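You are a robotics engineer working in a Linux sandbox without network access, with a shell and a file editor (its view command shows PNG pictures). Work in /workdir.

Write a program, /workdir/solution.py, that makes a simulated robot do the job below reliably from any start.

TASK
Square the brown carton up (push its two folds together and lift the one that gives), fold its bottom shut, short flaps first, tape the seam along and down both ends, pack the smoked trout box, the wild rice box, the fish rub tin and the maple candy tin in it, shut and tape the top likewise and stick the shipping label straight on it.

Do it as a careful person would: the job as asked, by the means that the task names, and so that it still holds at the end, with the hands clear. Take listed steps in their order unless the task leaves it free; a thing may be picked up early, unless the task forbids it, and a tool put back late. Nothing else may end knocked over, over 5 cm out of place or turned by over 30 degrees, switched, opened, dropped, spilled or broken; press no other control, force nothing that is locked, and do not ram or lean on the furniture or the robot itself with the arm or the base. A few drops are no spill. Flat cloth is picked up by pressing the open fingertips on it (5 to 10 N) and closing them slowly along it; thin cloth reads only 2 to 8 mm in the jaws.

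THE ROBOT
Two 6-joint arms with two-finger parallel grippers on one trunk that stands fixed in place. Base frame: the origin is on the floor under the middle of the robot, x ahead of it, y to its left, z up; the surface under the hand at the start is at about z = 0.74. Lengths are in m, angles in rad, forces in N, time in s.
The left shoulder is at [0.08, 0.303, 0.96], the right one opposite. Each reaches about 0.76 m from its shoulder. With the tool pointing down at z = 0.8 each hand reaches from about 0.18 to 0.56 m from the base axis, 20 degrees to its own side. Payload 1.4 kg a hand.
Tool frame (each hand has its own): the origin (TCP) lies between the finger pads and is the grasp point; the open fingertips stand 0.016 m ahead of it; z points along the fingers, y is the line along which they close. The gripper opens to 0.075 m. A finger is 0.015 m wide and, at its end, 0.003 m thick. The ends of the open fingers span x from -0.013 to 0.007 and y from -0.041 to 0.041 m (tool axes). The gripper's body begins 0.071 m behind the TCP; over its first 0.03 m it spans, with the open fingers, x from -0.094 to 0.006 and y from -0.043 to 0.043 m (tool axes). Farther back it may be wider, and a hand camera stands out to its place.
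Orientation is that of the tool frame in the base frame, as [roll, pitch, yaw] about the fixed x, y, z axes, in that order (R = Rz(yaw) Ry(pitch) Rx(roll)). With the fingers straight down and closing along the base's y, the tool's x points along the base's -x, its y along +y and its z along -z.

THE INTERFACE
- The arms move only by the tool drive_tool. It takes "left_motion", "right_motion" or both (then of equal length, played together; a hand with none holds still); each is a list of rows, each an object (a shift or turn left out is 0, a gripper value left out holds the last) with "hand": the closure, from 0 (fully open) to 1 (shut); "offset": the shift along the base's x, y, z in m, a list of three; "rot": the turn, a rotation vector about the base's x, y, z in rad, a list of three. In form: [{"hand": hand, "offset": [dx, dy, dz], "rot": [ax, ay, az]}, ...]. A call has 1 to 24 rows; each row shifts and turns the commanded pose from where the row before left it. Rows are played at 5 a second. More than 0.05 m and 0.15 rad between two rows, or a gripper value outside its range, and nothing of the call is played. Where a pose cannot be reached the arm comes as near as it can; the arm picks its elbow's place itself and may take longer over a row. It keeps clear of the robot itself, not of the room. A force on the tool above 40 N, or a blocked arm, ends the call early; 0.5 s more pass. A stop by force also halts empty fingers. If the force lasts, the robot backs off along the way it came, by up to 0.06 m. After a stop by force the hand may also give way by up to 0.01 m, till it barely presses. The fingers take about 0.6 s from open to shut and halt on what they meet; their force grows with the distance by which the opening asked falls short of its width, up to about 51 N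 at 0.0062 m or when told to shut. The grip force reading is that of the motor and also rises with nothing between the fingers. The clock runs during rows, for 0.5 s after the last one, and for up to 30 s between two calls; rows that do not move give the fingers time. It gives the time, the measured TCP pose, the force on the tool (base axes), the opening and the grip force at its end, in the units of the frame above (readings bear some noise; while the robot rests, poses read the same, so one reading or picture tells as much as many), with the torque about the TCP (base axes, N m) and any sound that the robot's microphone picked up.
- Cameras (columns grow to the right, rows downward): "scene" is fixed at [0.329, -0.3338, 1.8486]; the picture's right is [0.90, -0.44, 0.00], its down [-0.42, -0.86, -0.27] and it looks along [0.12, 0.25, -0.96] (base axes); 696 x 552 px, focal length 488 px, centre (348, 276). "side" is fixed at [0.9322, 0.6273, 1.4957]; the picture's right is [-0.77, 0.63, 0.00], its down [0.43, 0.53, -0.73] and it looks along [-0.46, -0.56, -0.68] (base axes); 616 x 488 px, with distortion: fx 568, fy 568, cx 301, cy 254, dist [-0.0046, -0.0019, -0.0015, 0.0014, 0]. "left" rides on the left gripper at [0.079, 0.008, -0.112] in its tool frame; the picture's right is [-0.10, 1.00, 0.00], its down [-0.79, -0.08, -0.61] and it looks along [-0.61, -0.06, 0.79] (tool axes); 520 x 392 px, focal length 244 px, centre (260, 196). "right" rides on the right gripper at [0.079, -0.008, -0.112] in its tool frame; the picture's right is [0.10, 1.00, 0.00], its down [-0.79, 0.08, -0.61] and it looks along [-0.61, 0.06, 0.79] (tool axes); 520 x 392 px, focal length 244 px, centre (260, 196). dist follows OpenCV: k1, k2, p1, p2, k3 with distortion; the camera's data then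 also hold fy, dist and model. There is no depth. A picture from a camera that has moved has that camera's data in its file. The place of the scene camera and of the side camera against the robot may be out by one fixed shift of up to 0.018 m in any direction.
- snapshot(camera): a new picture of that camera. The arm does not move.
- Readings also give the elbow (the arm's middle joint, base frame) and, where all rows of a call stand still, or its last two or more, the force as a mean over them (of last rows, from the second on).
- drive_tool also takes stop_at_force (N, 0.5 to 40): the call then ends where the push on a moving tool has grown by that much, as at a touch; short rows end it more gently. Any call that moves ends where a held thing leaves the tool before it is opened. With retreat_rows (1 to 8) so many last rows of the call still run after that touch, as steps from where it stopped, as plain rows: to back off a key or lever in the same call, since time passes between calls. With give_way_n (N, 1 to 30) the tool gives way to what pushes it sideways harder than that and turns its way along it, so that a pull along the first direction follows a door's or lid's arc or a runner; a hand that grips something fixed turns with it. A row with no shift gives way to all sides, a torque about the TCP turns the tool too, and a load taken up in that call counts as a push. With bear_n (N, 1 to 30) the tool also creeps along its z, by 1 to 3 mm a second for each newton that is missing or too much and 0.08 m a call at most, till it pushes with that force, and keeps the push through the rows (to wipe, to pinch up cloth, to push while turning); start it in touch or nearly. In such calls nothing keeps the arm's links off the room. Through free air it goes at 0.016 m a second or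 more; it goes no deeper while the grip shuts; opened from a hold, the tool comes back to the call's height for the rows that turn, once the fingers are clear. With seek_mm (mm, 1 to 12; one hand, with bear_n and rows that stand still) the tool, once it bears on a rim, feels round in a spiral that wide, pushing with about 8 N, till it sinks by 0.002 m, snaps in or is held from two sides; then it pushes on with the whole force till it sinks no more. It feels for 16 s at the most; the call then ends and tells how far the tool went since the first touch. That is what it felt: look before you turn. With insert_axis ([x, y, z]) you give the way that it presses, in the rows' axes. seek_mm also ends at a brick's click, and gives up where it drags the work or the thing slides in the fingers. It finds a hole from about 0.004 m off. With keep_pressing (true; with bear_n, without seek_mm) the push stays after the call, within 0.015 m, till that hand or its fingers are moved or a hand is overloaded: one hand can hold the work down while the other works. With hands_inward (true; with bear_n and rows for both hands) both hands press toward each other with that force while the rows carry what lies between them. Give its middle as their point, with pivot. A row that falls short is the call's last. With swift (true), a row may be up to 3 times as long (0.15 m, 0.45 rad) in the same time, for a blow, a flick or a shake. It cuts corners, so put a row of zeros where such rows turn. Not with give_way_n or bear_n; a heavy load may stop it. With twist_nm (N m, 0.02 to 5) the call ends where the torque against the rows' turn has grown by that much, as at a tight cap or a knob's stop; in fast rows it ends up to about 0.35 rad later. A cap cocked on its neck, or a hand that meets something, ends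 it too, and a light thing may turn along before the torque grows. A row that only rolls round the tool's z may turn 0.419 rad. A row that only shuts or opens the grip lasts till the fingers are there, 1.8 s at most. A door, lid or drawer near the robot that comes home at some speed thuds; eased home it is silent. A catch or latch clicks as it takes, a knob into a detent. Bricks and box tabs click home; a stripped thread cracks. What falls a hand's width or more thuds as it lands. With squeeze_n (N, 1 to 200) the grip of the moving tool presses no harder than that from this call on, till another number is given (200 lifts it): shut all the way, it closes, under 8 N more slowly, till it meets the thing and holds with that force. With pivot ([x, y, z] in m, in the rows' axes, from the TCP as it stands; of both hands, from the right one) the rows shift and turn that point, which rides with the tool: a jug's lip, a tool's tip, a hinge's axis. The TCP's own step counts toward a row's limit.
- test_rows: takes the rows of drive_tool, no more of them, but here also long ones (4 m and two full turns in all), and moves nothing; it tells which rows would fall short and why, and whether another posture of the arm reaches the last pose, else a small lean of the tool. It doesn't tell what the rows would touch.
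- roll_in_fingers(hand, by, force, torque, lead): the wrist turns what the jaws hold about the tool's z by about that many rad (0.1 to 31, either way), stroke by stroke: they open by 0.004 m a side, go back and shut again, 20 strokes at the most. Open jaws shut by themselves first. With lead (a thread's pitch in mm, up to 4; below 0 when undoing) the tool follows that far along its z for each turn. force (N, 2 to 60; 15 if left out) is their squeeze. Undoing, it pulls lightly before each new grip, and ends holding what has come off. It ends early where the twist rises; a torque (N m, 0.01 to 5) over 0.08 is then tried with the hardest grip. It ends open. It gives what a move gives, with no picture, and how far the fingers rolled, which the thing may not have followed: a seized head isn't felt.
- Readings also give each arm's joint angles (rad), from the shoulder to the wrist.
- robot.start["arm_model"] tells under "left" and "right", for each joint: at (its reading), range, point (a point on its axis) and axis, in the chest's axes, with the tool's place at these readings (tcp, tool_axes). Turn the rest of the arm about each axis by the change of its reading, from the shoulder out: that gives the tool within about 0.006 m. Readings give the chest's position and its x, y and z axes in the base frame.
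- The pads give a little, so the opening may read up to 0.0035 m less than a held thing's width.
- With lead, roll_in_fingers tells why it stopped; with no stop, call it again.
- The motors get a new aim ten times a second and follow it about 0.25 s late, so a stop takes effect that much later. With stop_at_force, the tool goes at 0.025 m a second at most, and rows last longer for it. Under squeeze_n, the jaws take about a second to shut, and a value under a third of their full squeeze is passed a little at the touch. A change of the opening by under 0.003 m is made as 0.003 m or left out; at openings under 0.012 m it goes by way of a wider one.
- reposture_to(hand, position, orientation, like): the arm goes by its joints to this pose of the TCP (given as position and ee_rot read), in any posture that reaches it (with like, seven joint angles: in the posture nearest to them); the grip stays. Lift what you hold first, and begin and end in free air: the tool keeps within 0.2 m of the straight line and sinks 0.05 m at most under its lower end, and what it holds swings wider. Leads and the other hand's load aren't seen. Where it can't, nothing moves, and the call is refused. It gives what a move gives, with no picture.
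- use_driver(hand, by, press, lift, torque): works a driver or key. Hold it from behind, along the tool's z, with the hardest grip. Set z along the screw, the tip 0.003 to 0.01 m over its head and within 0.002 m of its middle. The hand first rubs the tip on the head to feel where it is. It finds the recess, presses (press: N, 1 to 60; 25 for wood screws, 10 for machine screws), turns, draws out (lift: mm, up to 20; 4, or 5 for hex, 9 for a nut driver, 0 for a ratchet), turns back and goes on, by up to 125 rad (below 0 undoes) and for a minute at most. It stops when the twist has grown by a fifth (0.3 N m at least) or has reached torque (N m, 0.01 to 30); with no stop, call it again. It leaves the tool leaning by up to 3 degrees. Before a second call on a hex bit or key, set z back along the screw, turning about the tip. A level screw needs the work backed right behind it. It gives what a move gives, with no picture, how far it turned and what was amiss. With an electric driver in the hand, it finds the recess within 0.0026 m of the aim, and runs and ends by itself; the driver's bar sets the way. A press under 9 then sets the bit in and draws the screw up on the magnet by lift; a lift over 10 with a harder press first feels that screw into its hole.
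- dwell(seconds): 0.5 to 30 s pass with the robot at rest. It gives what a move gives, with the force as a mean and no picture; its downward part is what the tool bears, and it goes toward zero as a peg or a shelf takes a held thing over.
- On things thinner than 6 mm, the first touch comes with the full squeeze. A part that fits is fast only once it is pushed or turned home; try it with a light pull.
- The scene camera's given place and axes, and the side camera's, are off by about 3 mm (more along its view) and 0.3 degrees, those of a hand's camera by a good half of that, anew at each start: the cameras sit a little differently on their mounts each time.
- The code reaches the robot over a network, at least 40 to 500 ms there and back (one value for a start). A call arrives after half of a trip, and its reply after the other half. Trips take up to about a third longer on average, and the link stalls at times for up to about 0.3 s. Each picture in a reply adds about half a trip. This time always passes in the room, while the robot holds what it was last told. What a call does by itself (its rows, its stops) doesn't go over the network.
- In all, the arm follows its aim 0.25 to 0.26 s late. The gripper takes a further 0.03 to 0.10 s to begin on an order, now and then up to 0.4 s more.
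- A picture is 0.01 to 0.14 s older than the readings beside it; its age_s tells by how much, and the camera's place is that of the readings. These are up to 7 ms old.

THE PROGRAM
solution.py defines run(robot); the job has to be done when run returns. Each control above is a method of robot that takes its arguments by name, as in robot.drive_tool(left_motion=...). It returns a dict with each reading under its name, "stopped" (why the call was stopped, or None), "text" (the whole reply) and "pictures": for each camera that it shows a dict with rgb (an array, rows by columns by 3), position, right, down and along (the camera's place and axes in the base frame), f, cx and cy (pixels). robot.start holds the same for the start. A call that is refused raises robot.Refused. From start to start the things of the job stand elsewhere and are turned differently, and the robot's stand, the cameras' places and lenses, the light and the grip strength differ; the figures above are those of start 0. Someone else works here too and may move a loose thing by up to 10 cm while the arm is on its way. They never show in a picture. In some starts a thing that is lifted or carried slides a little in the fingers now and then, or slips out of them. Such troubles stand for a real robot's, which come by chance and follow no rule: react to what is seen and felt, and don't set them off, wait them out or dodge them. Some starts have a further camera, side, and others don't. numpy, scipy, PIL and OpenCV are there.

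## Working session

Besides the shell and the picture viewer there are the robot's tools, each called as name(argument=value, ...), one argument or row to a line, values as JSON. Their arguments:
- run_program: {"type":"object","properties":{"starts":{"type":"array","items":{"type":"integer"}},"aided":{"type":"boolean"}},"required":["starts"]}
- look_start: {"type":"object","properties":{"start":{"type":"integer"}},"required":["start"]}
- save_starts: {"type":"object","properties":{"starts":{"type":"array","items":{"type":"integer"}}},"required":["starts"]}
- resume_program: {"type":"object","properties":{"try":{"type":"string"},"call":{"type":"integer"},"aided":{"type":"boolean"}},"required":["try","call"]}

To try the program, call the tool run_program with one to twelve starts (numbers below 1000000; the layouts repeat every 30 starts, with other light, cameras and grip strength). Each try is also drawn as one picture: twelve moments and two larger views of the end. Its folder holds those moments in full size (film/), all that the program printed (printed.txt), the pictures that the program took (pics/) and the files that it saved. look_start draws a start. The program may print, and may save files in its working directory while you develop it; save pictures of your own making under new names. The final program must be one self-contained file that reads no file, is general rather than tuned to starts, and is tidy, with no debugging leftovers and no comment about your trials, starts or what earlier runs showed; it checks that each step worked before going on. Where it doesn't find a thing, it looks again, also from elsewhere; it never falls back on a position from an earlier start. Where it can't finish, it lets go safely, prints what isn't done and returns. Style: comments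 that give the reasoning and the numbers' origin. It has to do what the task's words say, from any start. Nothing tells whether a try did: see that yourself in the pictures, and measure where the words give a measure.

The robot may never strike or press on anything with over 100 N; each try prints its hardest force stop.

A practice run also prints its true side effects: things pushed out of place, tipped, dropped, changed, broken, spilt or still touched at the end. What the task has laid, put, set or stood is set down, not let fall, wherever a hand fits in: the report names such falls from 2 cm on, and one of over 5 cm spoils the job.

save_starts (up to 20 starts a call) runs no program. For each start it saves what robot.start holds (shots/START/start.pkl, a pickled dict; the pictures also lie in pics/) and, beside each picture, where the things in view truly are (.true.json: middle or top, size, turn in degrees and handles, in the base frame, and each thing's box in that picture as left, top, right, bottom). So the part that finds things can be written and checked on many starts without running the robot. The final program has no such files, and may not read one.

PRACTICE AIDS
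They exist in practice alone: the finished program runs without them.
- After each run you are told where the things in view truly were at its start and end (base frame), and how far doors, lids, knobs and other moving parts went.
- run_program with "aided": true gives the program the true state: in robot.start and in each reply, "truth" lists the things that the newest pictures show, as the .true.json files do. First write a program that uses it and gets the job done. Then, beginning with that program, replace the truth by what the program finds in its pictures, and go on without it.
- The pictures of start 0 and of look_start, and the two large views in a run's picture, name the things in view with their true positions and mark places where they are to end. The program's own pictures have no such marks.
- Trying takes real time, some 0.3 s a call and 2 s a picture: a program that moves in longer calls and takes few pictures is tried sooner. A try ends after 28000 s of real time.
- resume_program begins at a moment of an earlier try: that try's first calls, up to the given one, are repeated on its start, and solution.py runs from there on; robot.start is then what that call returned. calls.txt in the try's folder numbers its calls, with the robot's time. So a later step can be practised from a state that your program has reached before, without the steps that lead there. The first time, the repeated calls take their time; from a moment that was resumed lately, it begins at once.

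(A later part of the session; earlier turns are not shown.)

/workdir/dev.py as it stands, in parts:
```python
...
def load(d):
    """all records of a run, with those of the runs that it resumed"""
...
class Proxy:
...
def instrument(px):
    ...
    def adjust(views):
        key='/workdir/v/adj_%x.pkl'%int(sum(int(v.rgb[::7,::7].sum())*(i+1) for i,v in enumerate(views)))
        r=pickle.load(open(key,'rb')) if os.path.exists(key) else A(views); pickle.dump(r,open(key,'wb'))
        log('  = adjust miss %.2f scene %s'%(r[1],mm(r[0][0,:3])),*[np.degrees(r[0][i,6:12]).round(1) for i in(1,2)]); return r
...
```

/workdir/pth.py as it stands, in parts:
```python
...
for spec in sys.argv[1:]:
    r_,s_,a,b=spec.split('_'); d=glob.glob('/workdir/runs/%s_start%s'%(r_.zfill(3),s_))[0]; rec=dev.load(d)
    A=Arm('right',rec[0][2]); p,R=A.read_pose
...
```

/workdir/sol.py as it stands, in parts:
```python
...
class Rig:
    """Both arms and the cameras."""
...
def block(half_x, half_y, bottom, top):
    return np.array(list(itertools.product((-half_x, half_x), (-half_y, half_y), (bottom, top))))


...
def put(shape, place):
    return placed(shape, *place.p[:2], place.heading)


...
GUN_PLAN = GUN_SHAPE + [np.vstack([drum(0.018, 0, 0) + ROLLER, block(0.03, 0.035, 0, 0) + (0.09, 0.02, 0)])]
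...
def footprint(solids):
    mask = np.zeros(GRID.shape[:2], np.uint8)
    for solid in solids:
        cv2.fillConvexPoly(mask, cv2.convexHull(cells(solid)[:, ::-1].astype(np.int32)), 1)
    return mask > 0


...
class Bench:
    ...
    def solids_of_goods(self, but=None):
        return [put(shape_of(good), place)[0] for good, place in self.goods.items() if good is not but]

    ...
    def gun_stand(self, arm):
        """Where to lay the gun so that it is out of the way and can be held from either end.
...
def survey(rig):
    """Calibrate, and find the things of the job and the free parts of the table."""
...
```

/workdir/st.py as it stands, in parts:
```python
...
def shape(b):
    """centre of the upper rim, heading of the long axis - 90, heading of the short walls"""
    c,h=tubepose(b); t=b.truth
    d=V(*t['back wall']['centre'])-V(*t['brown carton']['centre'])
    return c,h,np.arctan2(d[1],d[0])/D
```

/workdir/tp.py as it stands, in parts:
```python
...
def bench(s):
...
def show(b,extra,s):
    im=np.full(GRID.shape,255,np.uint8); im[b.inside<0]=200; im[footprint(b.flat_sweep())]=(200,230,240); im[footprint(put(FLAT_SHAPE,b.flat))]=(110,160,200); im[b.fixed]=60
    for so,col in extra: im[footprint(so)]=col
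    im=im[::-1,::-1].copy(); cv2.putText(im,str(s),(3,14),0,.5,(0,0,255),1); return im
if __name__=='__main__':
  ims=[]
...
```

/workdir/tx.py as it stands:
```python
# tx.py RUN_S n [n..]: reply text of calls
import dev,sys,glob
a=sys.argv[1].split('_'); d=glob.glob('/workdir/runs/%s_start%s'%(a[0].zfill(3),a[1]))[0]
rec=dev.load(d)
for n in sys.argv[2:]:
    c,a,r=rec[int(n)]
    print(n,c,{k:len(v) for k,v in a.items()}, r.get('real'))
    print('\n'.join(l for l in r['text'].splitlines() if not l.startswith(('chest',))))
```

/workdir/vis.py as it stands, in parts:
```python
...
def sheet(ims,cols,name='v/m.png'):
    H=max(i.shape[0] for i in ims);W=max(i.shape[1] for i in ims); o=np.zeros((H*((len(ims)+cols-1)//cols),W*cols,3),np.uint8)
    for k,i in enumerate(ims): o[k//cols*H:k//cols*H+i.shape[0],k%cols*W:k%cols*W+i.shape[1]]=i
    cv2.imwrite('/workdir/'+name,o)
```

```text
truly, at the start (base frame, m): brown carton middle [0.421, 0.097, 0.742], turned 12.0 degrees; smoked trout box middle [0.334, 0.402, 0.754], turned -85.0 degrees; brown carton inside top [0.431, 0.054, 0.823], turned 12.0 degrees; wild rice box middle [0.565, 0.547, 0.758], turned -126.0 degrees; fish rub tin middle [0.673, 0.361, 0.759], turned -155.0 degrees; maple candy tin middle [0.482, 0.426, 0.759], turned 100.0 degrees; shipping label middle [0.437, -0.432, 0.815], turned -69.0 degrees; brown carton left bottom flap middle [0.411, 0.005, 0.748], turned to 0.0 degrees (shut 90.0, open 0.0); brown carton left wall middle [0.392, 0.091, 0.748], turned to 2.0 degrees (shut 90.0, open 0.0); brown carton front bottom flap middle [0.441, 0.008, 0.742], turned to 0.0 degrees (shut 90.0, open 0.0); brown carton left top flap middle [0.373, 0.176, 0.748], turned to 0.0 degrees (shut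 90.0, open 0.0); brown carton front top flap middle [0.402, 0.186, 0.742], turned to 0.0 degrees (shut 90.0, open 0.0); blue tape gun middle [0.527, -0.189, 0.769], turned 24.0 degrees; brown carton back top flap middle [0.558, 0.22, 0.751], turned to 0.0 degrees (shut 90.0, open 0.0); brown carton right top flap middle [0.588, 0.223, 0.745], turned to -0.0 degrees (shut 90.0, open 0.0); brown carton back bottom flap middle [0.597, 0.042, 0.751], turned to 0.0 degrees (shut 90.0, open 0.0)
truly, at the end (base frame, m): brown carton middle [0.421, 0.097, 0.742], turned 12.0 degrees; smoked trout box middle [0.334, 0.402, 0.754], turned -85.0 degrees; brown carton inside top [0.431, 0.054, 0.823], turned 12.0 degrees; wild rice box middle [0.464, 0.362, 0.758], turned 180.0 degrees; fish rub tin middle [0.436, 0.461, 0.759], turned -155.0 degrees; maple candy tin middle [0.483, 0.432, 0.759], turned 100.0 degrees; shipping label middle [0.437, -0.432, 0.815], turned -69.0 degrees; blue tape gun middle [0.358, -0.528, 0.769], turned -94.0 degrees; label feeder middle [0.461, -0.423, 0.777], turned -69.0 degrees
truly, parts that move: brown carton left bottom flap turns from 90 (shut) to 0 (open) degrees: 0 at the start, 0 to 0 on the way, 0 at the end; brown carton left wall turns from 90 (shut) to 0 (open) degrees: 2 at the start, 2 to 2 on the way, 2 at the end; brown carton front bottom flap turns from 90 (shut) to 0 (open) degrees: 0 at the start, 0 to 0 on the way, 0 at the end; brown carton left top flap turns from 90 (shut) to 0 (open) degrees: 0 at the start, 0 to 0 on the way, 0 at the end; brown carton front top flap turns from 90 (shut) to 0 (open) degrees: 0 at the start, 0 to 0 on the way, 0 at the end; brown carton back top flap turns from 90 (shut) to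 0 (open) degrees: 0 at the start, 0 to 0 on the way, 0 at the end; brown carton right top flap turns from 90 (shut) to 0 (open) degrees: -0 at the start, -0 to -0 on the way, -0 at the end; brown carton back bottom flap turns from 90 (shut) to 0 (open) degrees: 0 at the start, 0 to 0 on the way, 0 at the end
92 FAILED the maple candy tin is out of reach @clear_table:1269 set_goods_aside:1260

start 1: the program ran to its end; ended at 1261 s after 647 calls; force stops 1, the hardest at 40 N; side effects: none; picture: runs/095_start1/film.png
truly, at the start (base frame, m): brown carton middle [0.499, -0.005, 0.742], turned -125.0 degrees; smoked trout box middle [0.35, 0.322, 0.754], turned -91.0 degrees; brown carton inside top [0.462, 0.02, 0.823], turned -125.0 degrees; wild rice box middle [0.446, 0.196, 0.758], turned 177.0 degrees; fish rub tin middle [0.564, 0.247, 0.759], turned -124.0 degrees; maple candy tin middle [0.447, 0.302, 0.759], turned -160.0 degrees; shipping label middle [0.434, -0.541, 0.815], turned -64.0 degrees; brown carton back bottom flap middle [0.333, -0.084, 0.751], turned to 0.0 degrees (shut 90.0, open 0.0); brown carton back wall middle [0.407, -0.137, 0.751], turned to 178.0 degrees (shut 90.0, open 0.0); brown carton front bottom flap middle [0.424, 0.047, 0.742], turned to 0.0 degrees (shut 90.0, open 0.0); brown carton back top flap middle [0.482, -0.189, 0.751], turned to 0.0 degrees (shut 90.0, open 0.0); brown carton left bottom flap middle [0.445, 0.069, 0.748], turned to 0.0 degrees (shut 90.0, open 0.0); brown carton left wall middle [0.516, 0.019, 0.748], turned to 2.0 degrees (shut 90.0, open 0.0); brown carton front top flap middle [0.574, -0.058, 0.742], turned to 0.0 degrees (shut 90.0, open 0.0); brown carton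 left top flap middle [0.588, -0.031, 0.748], turned to 0.0 degrees (shut 90.0, open 0.0); blue tape gun middle [0.521, -0.344, 0.769], turned -10.0 degrees
truly, at the end (base frame, m): brown carton middle [0.535, -0.107, 0.792], turned -87.0 degrees; smoked trout box middle [0.448, -0.111, 0.757], turned -175.0 degrees; brown carton inside top [0.453, -0.112, 0.748], turned -87.0 degrees; wild rice box middle [0.447, -0.109, 0.789], turned -175.0 degrees; fish rub tin middle [0.412, -0.045, 0.767], turned 150.0 degrees; maple candy tin middle [0.488, -0.038, 0.767], turned 116.0 degrees; shipping label middle [0.42, -0.115, 0.845], turned 3.0 degrees; label feeder middle [0.458, -0.529, 0.777], turned -64.0 degrees
truly, parts that move: brown carton back bottom flap turns from 90 (shut) to 0 (open) degrees: 0 at the start, -19 to 90.7 on the way, 90 at the end; brown carton back wall turns from 90 (shut) to 0 (open) degrees: 178 at the start, 45 to 178 on the way, 88.2 at the end; brown carton front bottom flap turns from 90 (shut) to 0 (open) degrees: 0 at the start, -1.5 to 90.3 on the way, 90 at the end; brown carton back top flap turns from 90 (shut) to 0 (open) degrees: 0 at the start, -1.8 to 90.3 on the way, 90.3 at the end; brown carton left bottom flap turns from 90 (shut) to 0 (open) degrees: 0 at the start, -4.8 to 131.3 on the way, 89.7 at the end; brown carton left wall turns from 90 (shut) to 0 (open) degrees: 2 at the start, 2 to 135 on the way, 91.8 at the end; brown carton front top flap turns from 90 (shut) to 0 (open) degrees: 0 at the start, -0.9 to 90.4 on the way, 90.1 at the end; brown carton left top flap turns from 90 (shut) to 0 (open) degrees: 0 at the start, -5.9 to 125.5 on the way, 90 at the end
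647 ok

start 3: the program ran to its end; ended at 455 s after 221 calls; force stops 0; side effects: post carton front bottom is still touched; post carton back bottom is still touched; picture: runs/095_start3/film.png
truly, at the start (base frame, m): brown carton middle [0.33, 0.155, 0.742], turned -81.0 degrees; smoked trout box middle [0.346, 0.468, 0.754], turned 93.0 degrees; brown carton inside top [0.286, 0.148, 0.823], turned -81.0 degrees; wild rice box middle [0.483, 0.363, 0.758], turned -87.0 degrees; fish rub tin middle [0.586, 0.361, 0.759], turned -23.0 degrees; maple candy tin middle [0.469, 0.506, 0.759], turned 66.0 degrees; shipping label middle [0.55, -0.364, 0.815], turned -86.0 degrees; brown carton back bottom flap middle [0.265, -0.017, 0.751], turned to 0.0 degrees (shut 90.0, open 0.0); brown carton back wall middle [0.355, -0.003, 0.751], turned to 178.0 degrees (shut 90.0, open 0.0); brown carton front bottom flap middle [0.24, 0.14, 0.742], turned to 0.0 degrees (shut 90.0, open 0.0); brown carton left bottom flap middle [0.239, 0.171, 0.748], turned to 0.0 degrees (shut 90.0, open 0.0); brown carton left wall middle [0.325, 0.185, 0.748], turned to 2.0 degrees (shut 90.0, open 0.0); brown carton back top flap middle [0.445, 0.011, 0.751], turned to 0.0 degrees (shut 90.0, open 0.0); brown carton front top flap middle [0.42, 0.169, 0.742], turned to 0.0 degrees (shut 90.0, open 0.0); brown carton left top flap middle [0.412, 0.198, 0.748], turned to 0.0 degrees (shut 90.0, open 0.0); blue tape gun middle [0.43, -0.203, 0.769], turned 1.0 degrees
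truly, at the end (base frame, m): brown carton middle [0.379, -0.106, 0.871], turned -89.0 degrees; smoked trout box middle [0.346, 0.468, 0.754], turned 93.0 degrees; wild rice box middle [0.483, 0.363, 0.758], turned -87.0 degrees; fish rub tin middle [0.41, 0.591, 0.759], turned -24.0 degrees; maple candy tin middle [0.469, 0.506, 0.759], turned 66.0 degrees; shipping label middle [0.55, -0.364, 0.815], turned -86.0 degrees; brown carton left bottom flap middle [0.461, -0.03, 0.919], turned to 89.0 degrees (shut 90.0, open 0.0); brown carton left wall middle [0.459, 0.011, 0.871], turned to 92.3 degrees (shut 90.0, open 0.0); brown carton front bottom flap middle [0.419, -0.105, 0.93], turned to 79.2 degrees (shut 90.0, open 0.0); brown carton back bottom flap middle [0.508, -0.097, 0.943], turned to 58.1 degrees (shut 90.0, open 0.0); brown carton back wall middle [0.543, -0.096, 0.871], turned to 87.7 degrees (shut 90.0, open 0.0); brown carton right bottom flap middle [0.461, -0.173, 0.915], turned to 94.3 degrees (shut 90.0, open 0.0); brown carton left top flap middle [0.459, 0.011, 0.784], turned to 0.0 degrees (shut 90.0, open 0.0); brown carton front top flap middle [0.377, -0.106, 0.78], turned to -2.8 degrees (shut 90.0, open 0.0); brown carton back top flap middle [0.539, -0.096, 0.78], turned to 5.1 degrees (shut 90.0, open 0.0); blue tape gun middle [0.286, -0.362, 0.769], turned -85.0 degrees
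truly, parts that move: brown carton back bottom flap turns from 90 (shut) to 0 (open) degrees: 0 at the start, -19.7 to 90.6 on the way, 58.1 at the end; brown carton back wall turns from 90 (shut) to 0 (open) degrees: 178 at the start, 45 to 178 on the way, 87.7 at the end; brown carton front bottom flap turns from 90 (shut) to 0 (open) degrees: 0 at the start, -1.5 to 90.3 on the way, 79.2 at the end; brown carton left bottom flap turns from 90 (shut) to 0 (open) degrees: 0 at the start, -5.6 to 128.7 on the way, 89 at the end; brown carton left wall turns from 90 (shut) to 0 (open) degrees: 2 at the start, 2 to 135 on the way, 92.3 at the end; brown carton back top flap turns from 90 (shut) to 0 (open) degrees: 0 at the start, -1.3 to 5.1 on the way, 5.1 at the end; brown carton front top flap turns from 90 (shut) to 0 (open) degrees: 0 at the start, -2.8 to 5.7 on the way, -2.8 at the end; brown carton left top flap turns from 90 (shut) to 0 (open) degrees: 0 at the start, 0 to 0 on the way, 0 at the end
219 FAILED the long flaps did not lie flat @shut_bottom:1871 fold_shut:1693 hold_seam:1679

start 4: the program ran to its end; ended at 1133 s after 620 calls; force stops 0; side effects: none; picture: runs/095_start4/film.png
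truly, at the start (base frame, m): brown carton middle [0.456, 0.113, 0.742], turned -69.0 degrees; smoked trout box middle [0.378, 0.35, 0.754], turned -134.0 degrees; brown carton inside top [0.414, 0.097, 0.823], turned -69.0 degrees; wild rice box middle [0.607, 0.438, 0.758], turned 165.0 degrees; fish rub tin middle [0.671, 0.315, 0.759], turned 22.0 degrees; maple candy tin middle [0.566, 0.336, 0.759], turned 69.0 degrees; shipping label middle [0.581, -0.513, 0.815], turned -94.0 degrees; brown carton back bottom flap middle [0.429, -0.069, 0.751], turned to 0.0 degrees (shut 90.0, open 0.0); brown carton front bottom flap middle [0.371, 0.08, 0.742], turned to 0.0 degrees (shut 90.0, open 0.0); brown carton left bottom flap middle [0.363, 0.109, 0.748], turned to 0.0 degrees (shut 90.0, open 0.0); brown carton back wall middle [0.514, -0.036, 0.751], turned to 178.0 degrees (shut 90.0, open 0.0); brown carton left wall middle [0.445, 0.141, 0.748], turned to 2.0 degrees (shut 90.0, open 0.0); brown carton back top flap middle [0.599, -0.003, 0.751], turned to 0.0 degrees (shut 90.0, open 0.0); brown carton front top flap middle [0.541, 0.146, 0.742], turned to 0.0 degrees (shut 90.0, open 0.0); brown carton left top flap middle [0.526, 0.173, 0.748], turned to 0.0 degrees (shut 90.0, open 0.0); brown carton right top flap middle [0.606, -0.032, 0.745], turned to -0.0 degrees (shut 90.0, open 0.0)
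truly, at the end (base frame, m): brown carton middle [0.531, -0.049, 0.792], turned -86.0 degrees; smoked trout box middle [0.444, -0.053, 0.757], turned -176.0 degrees; brown carton inside top [0.449, -0.055, 0.748], turned -86.0 degrees; wild rice box middle [0.442, -0.051, 0.789], turned -176.0 degrees; fish rub tin middle [0.407, 0.013, 0.767], turned -64.0 degrees; maple candy tin middle [0.488, 0.023, 0.767], turned -16.0 degrees; shipping label middle [0.41, -0.058, 0.845], turned 4.0 degrees
truly, parts that move: brown carton back bottom flap turns from 90 (shut) to 0 (open) degrees: 0 at the start, -20.1 to 90.4 on the way, 90 at the end; brown carton front bottom flap turns from 90 (shut) to 0 (open) degrees: 0 at the start, -1.4 to 90.3 on the way, 90 at the end; brown carton left bottom flap turns from 90 (shut) to 0 (open) degrees: 0 at the start, -4.8 to 129.7 on the way, 89.7 at the end; brown carton back wall turns from 90 (shut) to 0 (open) degrees: 178 at the start, 45 to 178 on the way, 88.3 at the end; brown carton left wall turns from 90 (shut) to 0 (open) degrees: 2 at the start, 2 to 135 on the way, 91.7 at the end; brown carton back top flap turns from 90 (shut) to 0 (open) degrees: 0 at the start, -1.8 to 90.3 on the way, 90.3 at the end; brown carton front top flap turns from 90 (shut) to 0 (open) degrees: 0 at the start, -2.2 to 90.4 on the way, 90.2 at the end; brown carton left top flap turns from 90 (shut) to 0 (open) degrees: 0 at the start, -4.7 to 124.9 on the way, 90 at the end
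620 ok

start 6: the program ran to its end; ended at 1214 s after 614 calls; force stops 0; side effects: none; picture: runs/095_start6/film.png
truly, at the start (base frame, m): brown carton middle [0.468, 0.098, 0.742], turned -81.0 degrees; smoked trout box middle [0.306, 0.443, 0.754], turned -101.0 degrees; brown carton inside top [0.424, 0.09, 0.823], turned -81.0 degrees; wild rice box middle [0.491, 0.323, 0.758], turned 97.0 degrees; fish rub tin middle [0.423, 0.432, 0.759], turned 29.0 degrees; maple candy tin middle [0.53, 0.439, 0.759], turned -96.0 degrees; shipping label middle [0.374, -0.471, 0.815], turned -88.0 degrees; brown carton back bottom flap middle [0.404, -0.075, 0.751], turned to 0.0 degrees (shut 90.0, open 0.0); brown carton front bottom flap middle [0.378, 0.083, 0.742], turned to 0.0 degrees (shut 90.0, open 0.0); brown carton left bottom flap middle [0.377, 0.113, 0.748], turned to 0.0 degrees (shut 90.0, open 0.0); brown carton back wall middle [0.494, -0.06, 0.751], turned to 178.0 degrees (shut 90.0, open 0.0); brown carton left wall middle [0.463, 0.127, 0.748], turned to 2.0 degrees (shut 90.0, open 0.0); blue tape gun middle [0.432, -0.274, 0.769], turned 22.0 degrees; brown carton back top flap middle [0.584, -0.045, 0.751], turned to 0.0 degrees (shut 90.0, open 0.0); brown carton right top flap middle [0.585, -0.076, 0.745], turned to -0.0 degrees (shut 90.0, open 0.0); brown carton front top flap middle [0.558, 0.112, 0.742], turned to 0.0 degrees (shut 90.0, open 0.0)
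truly, at the end (base frame, m): brown carton middle [0.526, -0.01, 0.792], turned -85.0 degrees; smoked trout box middle [0.436, -0.018, 0.757], turned -175.0 degrees; brown carton inside top [0.445, -0.018, 0.748], turned -85.0 degrees; wild rice box middle [0.437, -0.011, 0.789], turned 6.0 degrees; fish rub tin middle [0.399, 0.051, 0.767], turned -55.0 degrees; maple candy tin middle [0.479, 0.056, 0.767], turned -180.0 degrees; shipping label middle [0.408, -0.018, 0.845], turned 5.0 degrees; label feeder middle [0.4, -0.47, 0.777], turned -88.0 degrees
truly, parts that move: brown carton back bottom flap turns from 90 (shut) to 0 (open) degrees: 0 at the start, -19.7 to 90.6 on the way, 90 at the end; brown carton front bottom flap turns from 90 (shut) to 0 (open) degrees: 0 at the start, -1.5 to 90.3 on the way, 90 at the end; brown carton left bottom flap turns from 90 (shut) to 0 (open) degrees: 0 at the start, -5.3 to 127.6 on the way, 89.7 at the end; brown carton back wall turns from 90 (shut) to 0 (open) degrees: 178 at the start, 45 to 178 on the way, 88.2 at the end; brown carton left wall turns from 90 (shut) to 0 (open) degrees: 2 at the start, 2 to 135 on the way, 91.8 at the end; brown carton back top flap turns from 90 (shut) to 0 (open) degrees: 0 at the start, -3.2 to 90.3 on the way, 90.3 at the end; brown carton right top flap turns from 90 (shut) to 0 (open) degrees: -0 at the start, -0.5 to 155.5 on the way, 94.6 at the end; brown carton front top flap turns from 90 (shut) to 0 (open) degrees: 0 at the start, -0.8 to 90.4 on the way, 90.2 at the end
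614 ok

start 7: the program ran to its end; ended at 960 s after 487 calls; force stops 0; side effects: none; picture: runs/095_start7/film.png
truly, at the start (base frame, m): brown carton middle [0.429, 0.0, 0.742], turned -81.0 degrees; smoked trout box middle [0.351, 0.425, 0.754], turned -100.0 degrees; brown carton inside top [0.385, -0.006, 0.823], turned -81.0 degrees; wild rice box middle [0.614, 0.388, 0.758], turned 32.0 degrees; fish rub tin middle [0.291, 0.184, 0.759], turned -152.0 degrees; maple candy tin middle [0.405, 0.288, 0.759], turned 40.0 degrees; shipping label middle [0.381, -0.528, 0.815], turned -74.0 degrees; brown carton front bottom flap middle [0.338, -0.013, 0.742], turned to 0.0 degrees (shut 90.0, open 0.0); brown carton left bottom flap middle [0.338, 0.017, 0.748], turned to 0.0 degrees (shut 90.0, open 0.0); brown carton back bottom flap middle [0.362, -0.172, 0.751], turned to 0.0 degrees (shut 90.0, open 0.0); brown carton left wall middle [0.424, 0.03, 0.748], turned to 2.0 degrees (shut 90.0, open 0.0); brown carton back wall middle [0.453, -0.158, 0.751], turned to 178.0 degrees (shut 90.0, open 0.0); brown carton left top flap middle [0.511, 0.043, 0.748], turned to 0.0 degrees (shut 90.0, open 0.0); brown carton front top flap middle [0.519, 0.014, 0.742], turned to 0.0 degrees (shut 90.0, open 0.0); brown carton back top flap middle [0.543, -0.144, 0.751], turned to 0.0 degrees (shut 90.0, open 0.0); brown carton right top flap middle [0.543, -0.175, 0.745], turned to -0.0 degrees (shut 90.0, open 0.0)
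truly, at the end (base frame, m): brown carton middle [0.369, -0.112, 0.871], turned -91.0 degrees; smoked trout box middle [0.351, 0.425, 0.754], turned -100.0 degrees; brown carton inside top [0.451, -0.114, 0.916], turned -91.0 degrees; wild rice box middle [0.557, 0.339, 0.758], turned 0.0 degrees; fish rub tin middle [0.442, 0.378, 0.759], turned -152.0 degrees; maple candy tin middle [0.474, 0.469, 0.759], turned 39.0 degrees; shipping label middle [0.381, -0.528, 0.815], turned -74.0 degrees; brown carton right bottom flap middle [0.448, -0.182, 0.915], turned to 94.8 degrees (shut 90.0, open 0.0); brown carton left bottom flap middle [0.454, -0.039, 0.918], turned to 90.0 degrees (shut 90.0, open 0.0); brown carton right wall middle [0.449, -0.222, 0.871], turned to 92.3 degrees (shut 90.0, open 0.0); brown carton left wall middle [0.453, 0.002, 0.871], turned to 92.3 degrees (shut 90.0, open 0.0); brown carton front bottom flap middle [0.41, -0.113, 0.922], turned to 90.3 degrees (shut 90.0, open 0.0); brown carton back bottom flap middle [0.492, -0.108, 0.922], turned to 90.1 degrees (shut 90.0, open 0.0); brown carton left top flap middle [0.453, 0.002, 0.784], turned to 0.0 degrees (shut 90.0, open 0.0); brown carton right top flap middle [0.449, -0.222, 0.784], turned to 0.0 degrees (shut 90.0, open 0.0); brown carton back wall middle [0.533, -0.109, 0.871], turned to 87.7 degrees (shut 90.0, open 0.0)
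truly, parts that move: brown carton front bottom flap turns from 90 (shut) to 0 (open) degrees: 0 at the start, -1.5 to 90.3 on the way, 90.3 at the end; brown carton left bottom flap turns from 90 (shut) to 0 (open) degrees: 0 at the start, -5.6 to 126.5 on the way, 90 at the end; brown carton back bottom flap turns from 90 (shut) to 0 (open) degrees: 0 at the start, -18.8 to 90.4 on the way, 90.1 at the end; brown carton left wall turns from 90 (shut) to 0 (open) degrees: 2 at the start, 2 to 135 on the way, 92.3 at the end; brown carton back wall turns from 90 (shut) to 0 (open) degrees: 178 at the start, 45 to 178 on the way, 87.7 at the end; brown carton left top flap turns from 90 (shut) to 0 (open) degrees: 0 at the start, 0 to 0 on the way, 0 at the end; brown carton front top flap turns from 90 (shut) to 0 (open) degrees: 0 at the start, -3.7 to 2.6 on the way, -0.5 at the end; brown carton back top flap turns from 90 (shut) to 0 (open) degrees: 0 at the start, -0.5 to 4.4 on the way, 1.7 at the end
485 FAILED the tape does not stick @tape_bottom:1875 tape_seam:1867

start 11: the program ran to its end; ended at 106 s after 45 calls; force stops 0; side effects: none; picture: runs/095_start11/film.png
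truly, at the start (base frame, m): brown carton middle [0.405, -0.051, 0.742], turned -86.0 degrees; smoked trout box middle [0.433, 0.128, 0.754], turned -162.0 degrees; brown carton inside top [0.36, -0.054, 0.823], turned -86.0 degrees; wild rice box middle [0.492, 0.255, 0.758], turned 57.0 degrees; fish rub tin middle [0.663, 0.203, 0.759], turned -176.0 degrees; maple candy tin middle [0.591, 0.055, 0.759], turned -115.0 degrees; shipping label middle [0.423, -0.573, 0.815], turned -98.0 degrees; brown carton back bottom flap middle [0.324, -0.216, 0.751], turned to 0.0 degrees (shut 90.0, open 0.0); brown carton back wall middle [0.415, -0.21, 0.751], turned to 178.0 degrees (shut 90.0, open 0.0); brown carton left bottom flap middle [0.316, -0.026, 0.748], turned to 0.0 degrees (shut 90.0, open 0.0); brown carton left wall middle [0.403, -0.021, 0.748], turned to 2.0 degrees (shut 90.0, open 0.0); brown carton front bottom flap middle [0.314, -0.057, 0.742], turned to 0.0 degrees (shut 90.0, open 0.0); brown carton back top flap middle [0.506, -0.205, 0.751], turned to 0.0 degrees (shut 90.0, open 0.0); brown carton right top flap middle [0.504, -0.235, 0.745], turned to -0.0 degrees (shut 90.0, open 0.0); brown carton left top flap middle [0.49, -0.015, 0.748], turned to 0.0 degrees (shut 90.0, open 0.0); brown carton front top flap middle [0.496, -0.045, 0.742], turned to 0.0 degrees (shut 90.0, open 0.0)
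truly, at the end (base frame, m): smoked trout box middle [0.433, 0.128, 0.754], turned -162.0 degrees; brown carton inside top [0.36, -0.054, 0.823], turned -86.0 degrees; wild rice box middle [0.492, 0.255, 0.758], turned 57.0 degrees; fish rub tin middle [0.663, 0.203, 0.759], turned -176.0 degrees; maple candy tin middle [0.591, 0.055, 0.759], turned -115.0 degrees; shipping label middle [0.423, -0.573, 0.815], turned -98.0 degrees; label feeder middle [0.449, -0.577, 0.777], turned -98.0 degrees
truly, parts that move: brown carton back bottom flap turns from 90 (shut) to 0 (open) degrees: 0 at the start, 0 to 0 on the way, 0 at the end; brown carton back wall turns from 90 (shut) to 0 (open) degrees: 178 at the start, 178 to 178 on the way, 178 at the end; brown carton left bottom flap turns from 90 (shut) to 0 (open) degrees: 0 at the start, 0 to 0 on the way, 0 at the end; brown carton left wall turns from 90 (shut) to 0 (open) degrees: 2 at the start, 2 to 2 on the way, 2 at the end; brown carton front bottom flap turns from 90 (shut) to 0 (open) degrees: 0 at the start, 0 to 0 on the way, 0 at the end; brown carton back top flap turns from 90 (shut) to 0 (open) degrees: 0 at the start, 0 to 0 on the way, 0 at the end; brown carton right top flap turns from 90 (shut) to 0 (open) degrees: -0 at the start, -0 to -0 on the way, -0 at the end; brown carton left top flap turns from 90 (shut) to 0 (open) degrees: 0 at the start, 0 to 0 on the way, 0 at the end
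43 FAILED there is no room to lay the gun ready @lay_gun_ready:1210 gun_stand:1046

start 13: the program ran to its end; ended at 1506 s after 722 calls; force stops 0; side effects: none; picture: runs/095_start13/film.png
truly, at the start (base frame, m): brown carton middle [0.312, 0.102, 0.742], turned -63.0 degrees; smoked trout box middle [0.251, 0.348, 0.754], turned -104.0 degrees; brown carton inside top [0.272, 0.082, 0.823], turned -63.0 degrees; wild rice box middle [0.362, 0.378, 0.758], turned -118.0 degrees; fish rub tin middle [0.48, 0.46, 0.759], turned -114.0 degrees; maple candy tin middle [0.536, 0.276, 0.759], turned -4.0 degrees; shipping label middle [0.328, -0.447, 0.815], turned -62.0 degrees; brown carton back bottom flap middle [0.303, -0.082, 0.751], turned to 0.0 degrees (shut 90.0, open 0.0); brown carton front bottom flap middle [0.231, 0.06, 0.742], turned to 0.0 degrees (shut 90.0, open 0.0); brown carton left bottom flap middle [0.221, 0.089, 0.748], turned to 0.0 degrees (shut 90.0, open 0.0); brown carton back wall middle [0.385, -0.041, 0.751], turned to 178.0 degrees (shut 90.0, open 0.0); brown carton left wall middle [0.299, 0.129, 0.748], turned to 2.0 degrees (shut 90.0, open 0.0); brown carton left top flap middle [0.377, 0.168, 0.748], turned to 0.0 degrees (shut 90.0, open 0.0); brown carton back top flap middle [0.466, 0.0, 0.751], turned to 0.0 degrees (shut 90.0, open 0.0); brown carton front top flap middle [0.394, 0.143, 0.742], turned to 0.0 degrees (shut 90.0, open 0.0); blue tape gun middle [0.415, -0.248, 0.769], turned 3.0 degrees
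truly, at the end (base frame, m): brown carton middle [0.531, -0.109, 0.792], turned -87.0 degrees; maple candy tin middle [0.487, -0.042, 0.767], turned -92.0 degrees; shipping label middle [0.328, -0.447, 0.815], turned -62.0 degrees; label feeder middle [0.351, -0.435, 0.777], turned -62.0 degrees; blue tape gun middle [0.246, -0.287, 0.769], turned -90.0 degrees
truly, parts that move: brown carton back bottom flap turns from 90 (shut) to 0 (open) degrees: 0 at the start, -18.6 to 90.8 on the way, 90 at the end; brown carton front bottom flap turns from 90 (shut) to 0 (open) degrees: 0 at the start, -1 to 90.4 on the way, 90 at the end; brown carton left bottom flap turns from 90 (shut) to 0 (open) degrees: 0 at the start, -6.5 to 140.3 on the way, 89.7 at the end; brown carton back wall turns from 90 (shut) to 0 (open) degrees: 178 at the start, 45 to 178 on the way, 88.1 at the end; brown carton left wall turns from 90 (shut) to 0 (open) degrees: 2 at the start, 2 to 135 on the way, 91.9 at the end; brown carton left top flap turns from 90 (shut) to 0 (open) degrees: 0 at the start, -5.2 to 126 on the way, 90 at the end; brown carton back top flap turns from 90 (shut) to 0 (open) degrees: 0 at the start, -1.6 to 90.3 on the way, 90.2 at the end; brown carton front top flap turns from 90 (shut) to 0 (open) degrees: 0 at the start, -0.3 to 90.4 on the way, 90.3 at the end
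720 FAILED the tape does not stick @tape_top:1883 tape_seam:1867

start 15: the program ran to its end; ended at 1052 s after 487 calls; force stops 0; side effects: post carton back top is still touched; post carton front top is still touched; picture: runs/095_start15/film.png
truly, at the start (base frame, m): smoked trout box middle [0.298, 0.294, 0.754], turned 163.0 degrees; brown carton inside top [0.476, 0.157, 0.823], turned -77.0 degrees; wild rice box middle [0.45, 0.396, 0.758], turned -53.0 degrees; fish rub tin middle [0.434, 0.513, 0.759], turned -20.0 degrees; maple candy tin middle [0.578, 0.346, 0.759], turned 176.0 degrees; shipping label middle [0.572, -0.449, 0.815], turned -114.0 degrees; brown carton back bottom flap middle [0.468, -0.009, 0.751], turned to 0.0 degrees (shut 90.0, open 0.0); brown carton right bottom flap middle [0.478, -0.037, 0.745], turned to -0.0 degrees (shut 90.0, open 0.0); brown carton front bottom flap middle [0.431, 0.146, 0.742], turned to 0.0 degrees (shut 90.0, open 0.0); brown carton left bottom flap middle [0.427, 0.177, 0.748], turned to 0.0 degrees (shut 90.0, open 0.0); brown carton back wall middle [0.557, 0.012, 0.751], turned to 178.0 degrees (shut 90.0, open 0.0); brown carton right wall middle [0.564, -0.017, 0.745], turned to 2.0 degrees (shut 90.0, open 0.0); brown carton left wall middle [0.512, 0.197, 0.748], turned to 2.0 degrees (shut 90.0, open 0.0); blue tape gun middle [0.474, -0.266, 0.769], turned 10.0 degrees; brown carton back top flap middle [0.645, 0.033, 0.751], turned to 0.0 degrees (shut 90.0, open 0.0); brown carton right top flap middle [0.649, 0.003, 0.745], turned to -0.0 degrees (shut 90.0, open 0.0)
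truly, at the end (base frame, m): brown carton middle [0.531, -0.109, 0.792], turned -87.0 degrees; maple candy tin middle [0.489, -0.048, 0.767], turned 169.0 degrees; shipping label middle [0.572, -0.449, 0.815], turned -114.0 degrees; brown carton left top flap middle [0.444, -0.04, 0.839], turned to 89.5 degrees (shut 90.0, open 0.0); brown carton back top flap middle [0.408, -0.111, 0.847], turned to 83.9 degrees (shut 90.0, open 0.0); brown carton left wall middle [0.443, 0.001, 0.792], turned to 91.9 degrees (shut 90.0, open 0.0); brown carton front top flap middle [0.491, -0.111, 0.847], turned to 84.6 degrees (shut 90.0, open 0.0); brown carton back wall middle [0.368, -0.113, 0.792], turned to 88.1 degrees (shut 90.0, open 0.0); brown carton right top flap middle [0.455, -0.182, 0.836], turned to 94.6 degrees (shut 90.0, open 0.0); brown carton right wall middle [0.456, -0.223, 0.792], turned to 91.9 degrees (shut 90.0, open 0.0); blue tape gun middle [0.557, -0.697, 0.781], turned 88.0 degrees; leaflet middle [0.797, 0.082, 0.873], turned -82.0 degrees
truly, parts that move: brown carton back bottom flap turns from 90 (shut) to 0 (open) degrees: 0 at the start, -18.6 to 90.6 on the way, 90 at the end; brown carton right bottom flap turns from 90 (shut) to 0 (open) degrees: -0 at the start, -0 to 155.2 on the way, 89.7 at the end; brown carton front bottom flap turns from 90 (shut) to 0 (open) degrees: 0 at the start, -0.9 to 90.3 on the way, 90 at the end; brown carton left bottom flap turns from 90 (shut) to 0 (open) degrees: 0 at the start, -4.7 to 126.7 on the way, 89.7 at the end; brown carton back wall turns from 90 (shut) to 0 (open) degrees: 178 at the start, 45 to 178 on the way, 88.1 at the end; brown carton right wall turns from 90 (shut) to 0 (open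) degrees: 2 at the start, 2 to 135 on the way, 91.9 at the end; brown carton left wall turns from 90 (shut) to 0 (open) degrees: 2 at the start, 2 to 135 on the way, 91.9 at the end; brown carton back top flap turns from 90 (shut) to 0 (open) degrees: 0 at the start, -1.1 to 90.3 on the way, 83.9 at the end
485 FAILED an arm stopped (stopped in row 24 (right hand): the arm was blocked; the commanded pose is now the measured one) @tape_top:1883 tape_seam:1863 use_gun:1807 take_gun:1153 move_gun:1200 take_gun:
```

```bash
cd /workdir && for s in 10 1 4 6 7 13 15; do echo "== $s"; grep -h "= contrast\|= gun_seat\|= is_taped\|= share stick\|= share is_lab\|is_labelled" runs/095_start$s/log.txt | cut -c1-110; done
```

```text
== 10
241  = gun_seat ((0.00124 -0 -0.00409) -2.49) T h -60,1,-4 tilt -3.5
272  = gun_seat ((0.00257 0 -0.00255) -0.824) T h -59,-2,0 tilt -0.9
296  = contrast 40 36 31 26 22 17 13 11 9 7 6 7 8
299  = contrast 44 39 39 42
300  = contrast 64 53 48 48
301  = is_taped True 
491  = gun_seat ((0.00781 -0 -0.00285) -2.08) T h -54,0,2 tilt -2.9
522  = gun_seat ((0.00846 0 -0.00103) -0.379) T h -53,-2,3 tilt -0.9
547  = contrast 39 35 31 27 22 18 14 11 8 8 9 9 9
550  = contrast 58 48 42 43
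551  = contrast 67 51 51 46
552  = is_taped True 
566  = share stick_label 0.223
582  = share is_labelled 0.984
582  = is_labelled True 
== 1
278  = gun_seat ((0 0 0) 0) T h -57,1,-10 tilt -2.5
309  = gun_seat ((0 0 0) 0) T h -57,-4,-4 tilt -0.5
335  = contrast 54 50 47 46 44 43 38 38 34 31 30 26 24
338  = contrast 61 53 41 40
339  = contrast 60 55 48 46
340  = is_taped True 
535  = gun_seat ((0 0 0) 0) T h -59,1,-5 tilt -2.2
565  = gun_seat ((0 0 0) 0) T h -60,-4,0 tilt -0.5
593  = contrast 52 51 46 44 42 39 37 33 29 27 24 21 20
596  = contrast 29 41 40 43
597  = contrast 61 49 46 50
598  = is_taped True 
612  = share stick_label 0.230
629  = share is_labelled 0.992
629  = is_labelled True 
== 4
242  = gun_seat ((0.00328 0 -0.00703) -1.38) T h -59,4,-4 tilt -1.1
274  = gun_seat ((0.00438 0 -0.0058) -0.112) T h -58,-5,2 tilt -0.4
300  = contrast 46 43 41 38 32 29 25 23 20 18 16 15 14
303  = contrast 51 52 46 46
304  = contrast 51 39 38 45
305  = is_taped True 
505  = gun_seat ((0.00277 0 -0.00782) -2.3) T h -58,3,-1 tilt -2.0
536  = gun_seat ((0.00328 0 -0.00642) -1.04) T h -60,-4,4 tilt 0.1
562  = contrast 46 43 40 36 32 28 25 20 17 15 13 10 10
565  = contrast 50 56 47 45
566  = contrast 65 59 51 53
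567  = is_taped True 
582  = share stick_label 0.221
600  = share is_labelled 0.992
600  = is_labelled True 
== 6
234  = gun_seat ((-0.0028 0 -0.014) -3.39) T h -64,0,-9 tilt -2.7
266  = gun_seat ((-0.00188 0 -0.0112) -0.743) T h -60,-4,-7 tilt -1.1
293  = contrast 61 60 58 59 59 54 56 57 54 52 55 55 54
296  = contrast 63 47 45 47
297  = contrast 52 49 48 47
298  = is_taped True 
498  = gun_seat ((-0.00306 0 -0.0138) -3.73) T h -64,0,-5 tilt -2.2
528  = gun_seat ((-0.00189 0 -0.0113) -1.3) T h -61,-4,-4 tilt -0.6
552  = contrast 60 58 60 58 58 55 53 52 51 51 52 51 52
555  = contrast 51 45 48 47
556  = contrast 50 48 48 50
557  = is_taped True 
574  = share stick_label 0.225
591  = share is_labelled 0.983
591  = is_labelled True 
== 7
252  = gun_seat ((0 0 0) 0) T h -63,4,-7 tilt -2.8
283  = gun_seat ((0 0 0) 0) T h -61,-2,-4 tilt -0.8
310  = contrast 57 56 54 54 52 50 48 45 44 43 41 39 37
313  = contrast 8 3 1 2
314  = contrast 45 39 39 41
315  = is_taped False 
337  = gun_seat ((0 0 0) 0) T h -56,3,-17 tilt -26.0
369  = gun_seat ((0 0 0) 0) T h -57,-1,-15 tilt -24.0
395  = contrast 57 57 56 54 52 50 47 46 44 43 42 40 37
398  = contrast 27 6 2 3
399  = contrast 42 42 40 41
400  = is_taped False 
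421  = gun_seat ((0 0 0) 0) T h -63,3,-6 tilt -2.4
453  = gun_seat ((0 0 0) 0) T h -62,-1,-3 tilt -0.8
480  = contrast 58 56 55 55 53 50 48 46 45 44 42 40 37
483  = contrast 11 5 2 2
484  = contrast 37 40 38 43
485  = is_taped False 
== 13
242  = gun_seat ((0 0 0) 0) T h -60,1,-10 tilt -2.5
273  = gun_seat ((0.00369 0 -0.0105) -0.927) T h -56,-6,-2 tilt -0.1
299  = contrast 53 53 53 51 53 51 49 50 49 49 49 48 52
302  = contrast 35 29 32 36
303  = contrast 49 47 47 47
304  = is_taped True 
509  = gun_seat ((0 0 0) 0) T h -59,1,-6 tilt -1.7
540  = gun_seat ((0 0 0) 0) T h -54,-6,3 tilt 1.0
566  = contrast 33 0 1 0 0 22 48 49 50 47 47 46 48
566  = is_taped False 
586  = gun_seat ((0 0 0) 0) T h -58,1,-6 tilt -1.1
617  = gun_seat ((0 0 0) 0) T h -54,-6,2 tilt 0.7
643  = contrast 33 0 1 0 42 51 51 48 46 48 48 46 48
643  = is_taped False 
663  = gun_seat ((0 0 0) 0) T h -58,1,-7 tilt -1.8
694  = gun_seat ((0 0 0) 0) T h -54,-6,1 tilt 0.3
720  = contrast 32 0 1 0 41 49 49 48 47 45 47 48 50
720  = is_taped False 
== 15
215  = gun_seat ((0 0 0) 0) T h -62,3,-9 tilt -2.1
246  = gun_seat ((0 0 0) 0) T h -61,-2,-3 tilt 0.0
269  = contrast 46 43 40 36 30 26 21 16 12 8 7 13 20
272  = contrast 28 46 41 43
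273  = contrast 35 33 34 38
274  = is_taped True 
```

```bash
cd /workdir && W=130 ./lg 095_9 43 70; ./py tx.py 095_9 57 58 59 60 61 | grep -v "^left\|^chest\|joint\|elbow" | cut -c1-220 | head -40
```

```text
43 = spot_flat 430,16 h-17.5 
43 = spot_gun 427,-261 h2.2 T -
43 = spot_good 493,437 h149.2 smoke T 494,433,754 y149 t0
43 = spot_good 676,393 h90.0 wild T 677,390,758 y-89 t0
43 = spot_good 527,290 h10.5 fish T 527,288,759 y164 t0
43 = spot_good 344,413 h19.5 maple T 344,409,759 y-23 t0
== 0 lay the tape gun ready (call 43, 97 s)
44 = spot_gun 427,-261 h2.2 T -
45 take_gun:1157 R[1,1,1 r1 w55.1] c 432,15,746 h-18.2 t-1 w2 G 426,-260,769 y2 t0 
46 = share still_there 0.140
46 = still_there False 
47 take_gun:1168 R[-1,0,-1 r1 w55.1] 
48 take_gun:1150 R[-1,0,-1 r1 w55.1] G - 
49 = spot_gun 427,-261 h2.2 T -
50 take_gun:1157 R[1,-3,1 r1 w55.1] c 432,15,746 h-18.2 t-1 w2 G 426,-260,769 y2 t0 
52 = still_there True 
53 reach:379 R[-1,0,-1 r1 w55.1] c 432,15,746 h-18.2 t-1 w2 
55 take_gun:1160 R[-1,0,0 r1 w21.7] c 432,15,746 h-18.2 t-1 w2 G 426,-259,769 y2 t0 
56 take_gun:1164 R[-1,-1,-6 r1 w21.7] c 432,15,746 h-18.2 t-1 w2 G 424,-260,904 y2 t0 
57 set_down:1187 R[5,-5,5 r2 w22.0] G 268,-272,792 y-66 t17 
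61 set_down:1189 R[0,0,0 r0 w21.7] G 270,-274,778 y-66 t22 
== 61 FAILED an arm stopped (stopped in row 1 (right hand): the force on the tool passed its limit at 55 N (the readings are from 
57 drive_tool {'right_motion': 15} 57
time: 128.4
right_position: [0.2793, -0.3003, 0.8055]
right_ee_rot: [3.11, 0.278, 2.049]
right_contact_force: [-3.1, 3.7, 6.2]
right_wrist_torque: [-0.33, -0.53, -0.1]
right_grip_width: 0.022
right_grasp_force: 59.6
58 drive_tool {'right_motion': 1} 58
time: 129.2
right_position: [0.2797, -0.2994, 0.8013]
right_ee_rot: [3.116, 0.269, 2.054]
right_contact_force: [-6.8, 1.6, 6.8]
right_wrist_torque: [-0.69, -0.84, -0.13]
right_grip_width: 0.0217
right_grasp_force: 59.4
59 drive_tool {'right_motion': 1} 59
time: 130.1
right_position: [0.2793, -0.2993, 0.8014]
right_ee_rot: [3.116, 0.267, 2.054]
right_contact_force: [-5.9, 2.1, 7.5]
right_wrist_torque: [-0.82, -1.07, -0.15]
right_grip_width: 0.0217
right_grasp_force: 60.1
60 drive_tool {'right_motion': 3} 60
time: 131.3
right_position: [0.2791, -0.3012, 0.797]
right_ee_rot: [3.128, 0.309, 2.063]
right_contact_force: [-3.5, 4.2, 4.2]
right_wrist_torque: [-0.48, -0.58, -0.04]
right_grip_width: 0.0217
right_grasp_force: 59.3
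stops so far: 1, the hardest at 51 N
stopped in row 3 (right hand): the force on the tool passed its limit at 51 N (the readings are from after the stop); the commanded pose is now the measured one
61 drive_tool {'left_motion': 1, 'right_motion': 1} 61
time: 132.3
right_position: [0.2797, -0.3007, 0.7957]
right_ee_rot: [3.122, 0.316, 2.061]
right_contact_force: [-3.5, 3.2, 5.1]
right_wrist_torque: [-0.45, -0.54, 0.02]
```

```bash
cd /workdir && ls runs/095_start9/pics | tail -5; ls runs/095_start9/film | tail -3; python3 - <<'E'
import cv2,glob,numpy as np
fs=sorted(glob.glob('/workdir/runs/095_start9/pics/*.png'))[-2:]
ims=[cv2.imread(f) for f in fs]; print(fs,[i.shape for i in ims])
h=max(i.shape[0] for i in ims)
cv2.imwrite('/workdir/v/m.png',np.hstack([np.pad(i,((0,h-i.shape[0]),(0,0),(0,0))) for i in ims]))
E
```

```text
064_scene.png
079_scene.json
079_scene.png
080_side.json
080_side.png
09_113s.png
10_128s.png
11_133s.png
['/workdir/runs/095_start9/pics/079_scene.png', '/workdir/runs/095_start9/pics/080_side.png'] [(552, 696, 3), (488, 616, 3)]
```

View /workdir/v/m.png

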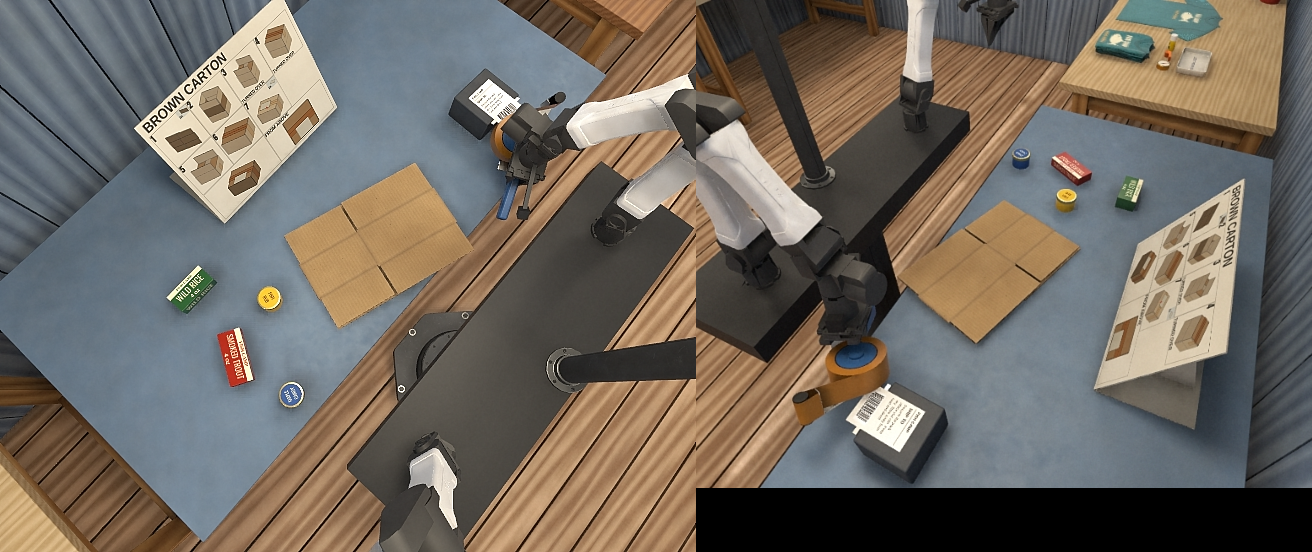

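```bash
cd /workdir && cat > t6.py <<'E'
# real survey replays -> bench pickles + maps
import sys,dev,sol,pickle,tp,glob,os
from sol import *
def surveyed(d):
    f='v/bench_%s.pkl'%os.path.basename(d)
    rec=dev.load(d); px=dev.Proxy(None,rec,max(rec)); rig=Rig(px)
    def adj(views):
        key='/workdir/v/adj_%x.pkl'%int(sum(int(v.rgb[::7,::7].sum())*(i+1) for i,v in enumerate(views))); return pickle.load(open(key,'rb'))
    sol.adjust=adj; dev.TOL[0]=1; b=survey(rig); rig.robot=None; return rig,b
if __name__=='__main__':
  ims=[]
  for a in sys.argv[1:]:
    r,s=a.split('_'); rig,b=surveyed('runs/%s_start%s'%(r,s)); bt,L=tp.bench(int(s)%30); ex=[]
    try: g=b.gun_stand(rig.right); ex=[(put(GUN_PLAN,g),(255,100,0))]
    except Failed: g=None
    print(a,dev.show(g))
    im=tp.show(b,[(b.solids_of_goods(),(190,190,255))]+ex,s)
    T=footprint(put([block(.06,.062,0,0)+X*.026,block(.057,.038,0,0)],L))[::-1,::-1]
    im[T&~ndimage.binary_erosion(T)]=(0,0,255)
    ims.append(im)
  tp.sheet(ims,3)
E
./py t6.py 095_9 095_10 095_11 095_21 095_1 095_3 095_4 095_6 095_7 095_12 095_13 095_15
```

```text
095_9 260,-270 h-65.0
095_10 530,-340 h-75.0
095_11 None
095_21 350,-430 h-95.0
095_1 260,-280 h-65.0
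095_3 260,-270 h-85.0
095_4 260,-270 h-60.0
095_6 240,-250 h-75.0
095_7 260,-270 h-85.0
095_12 260,-270 h-85.0
095_13 230,-190 h-90.0
095_15 260,-270 h-85.0
```

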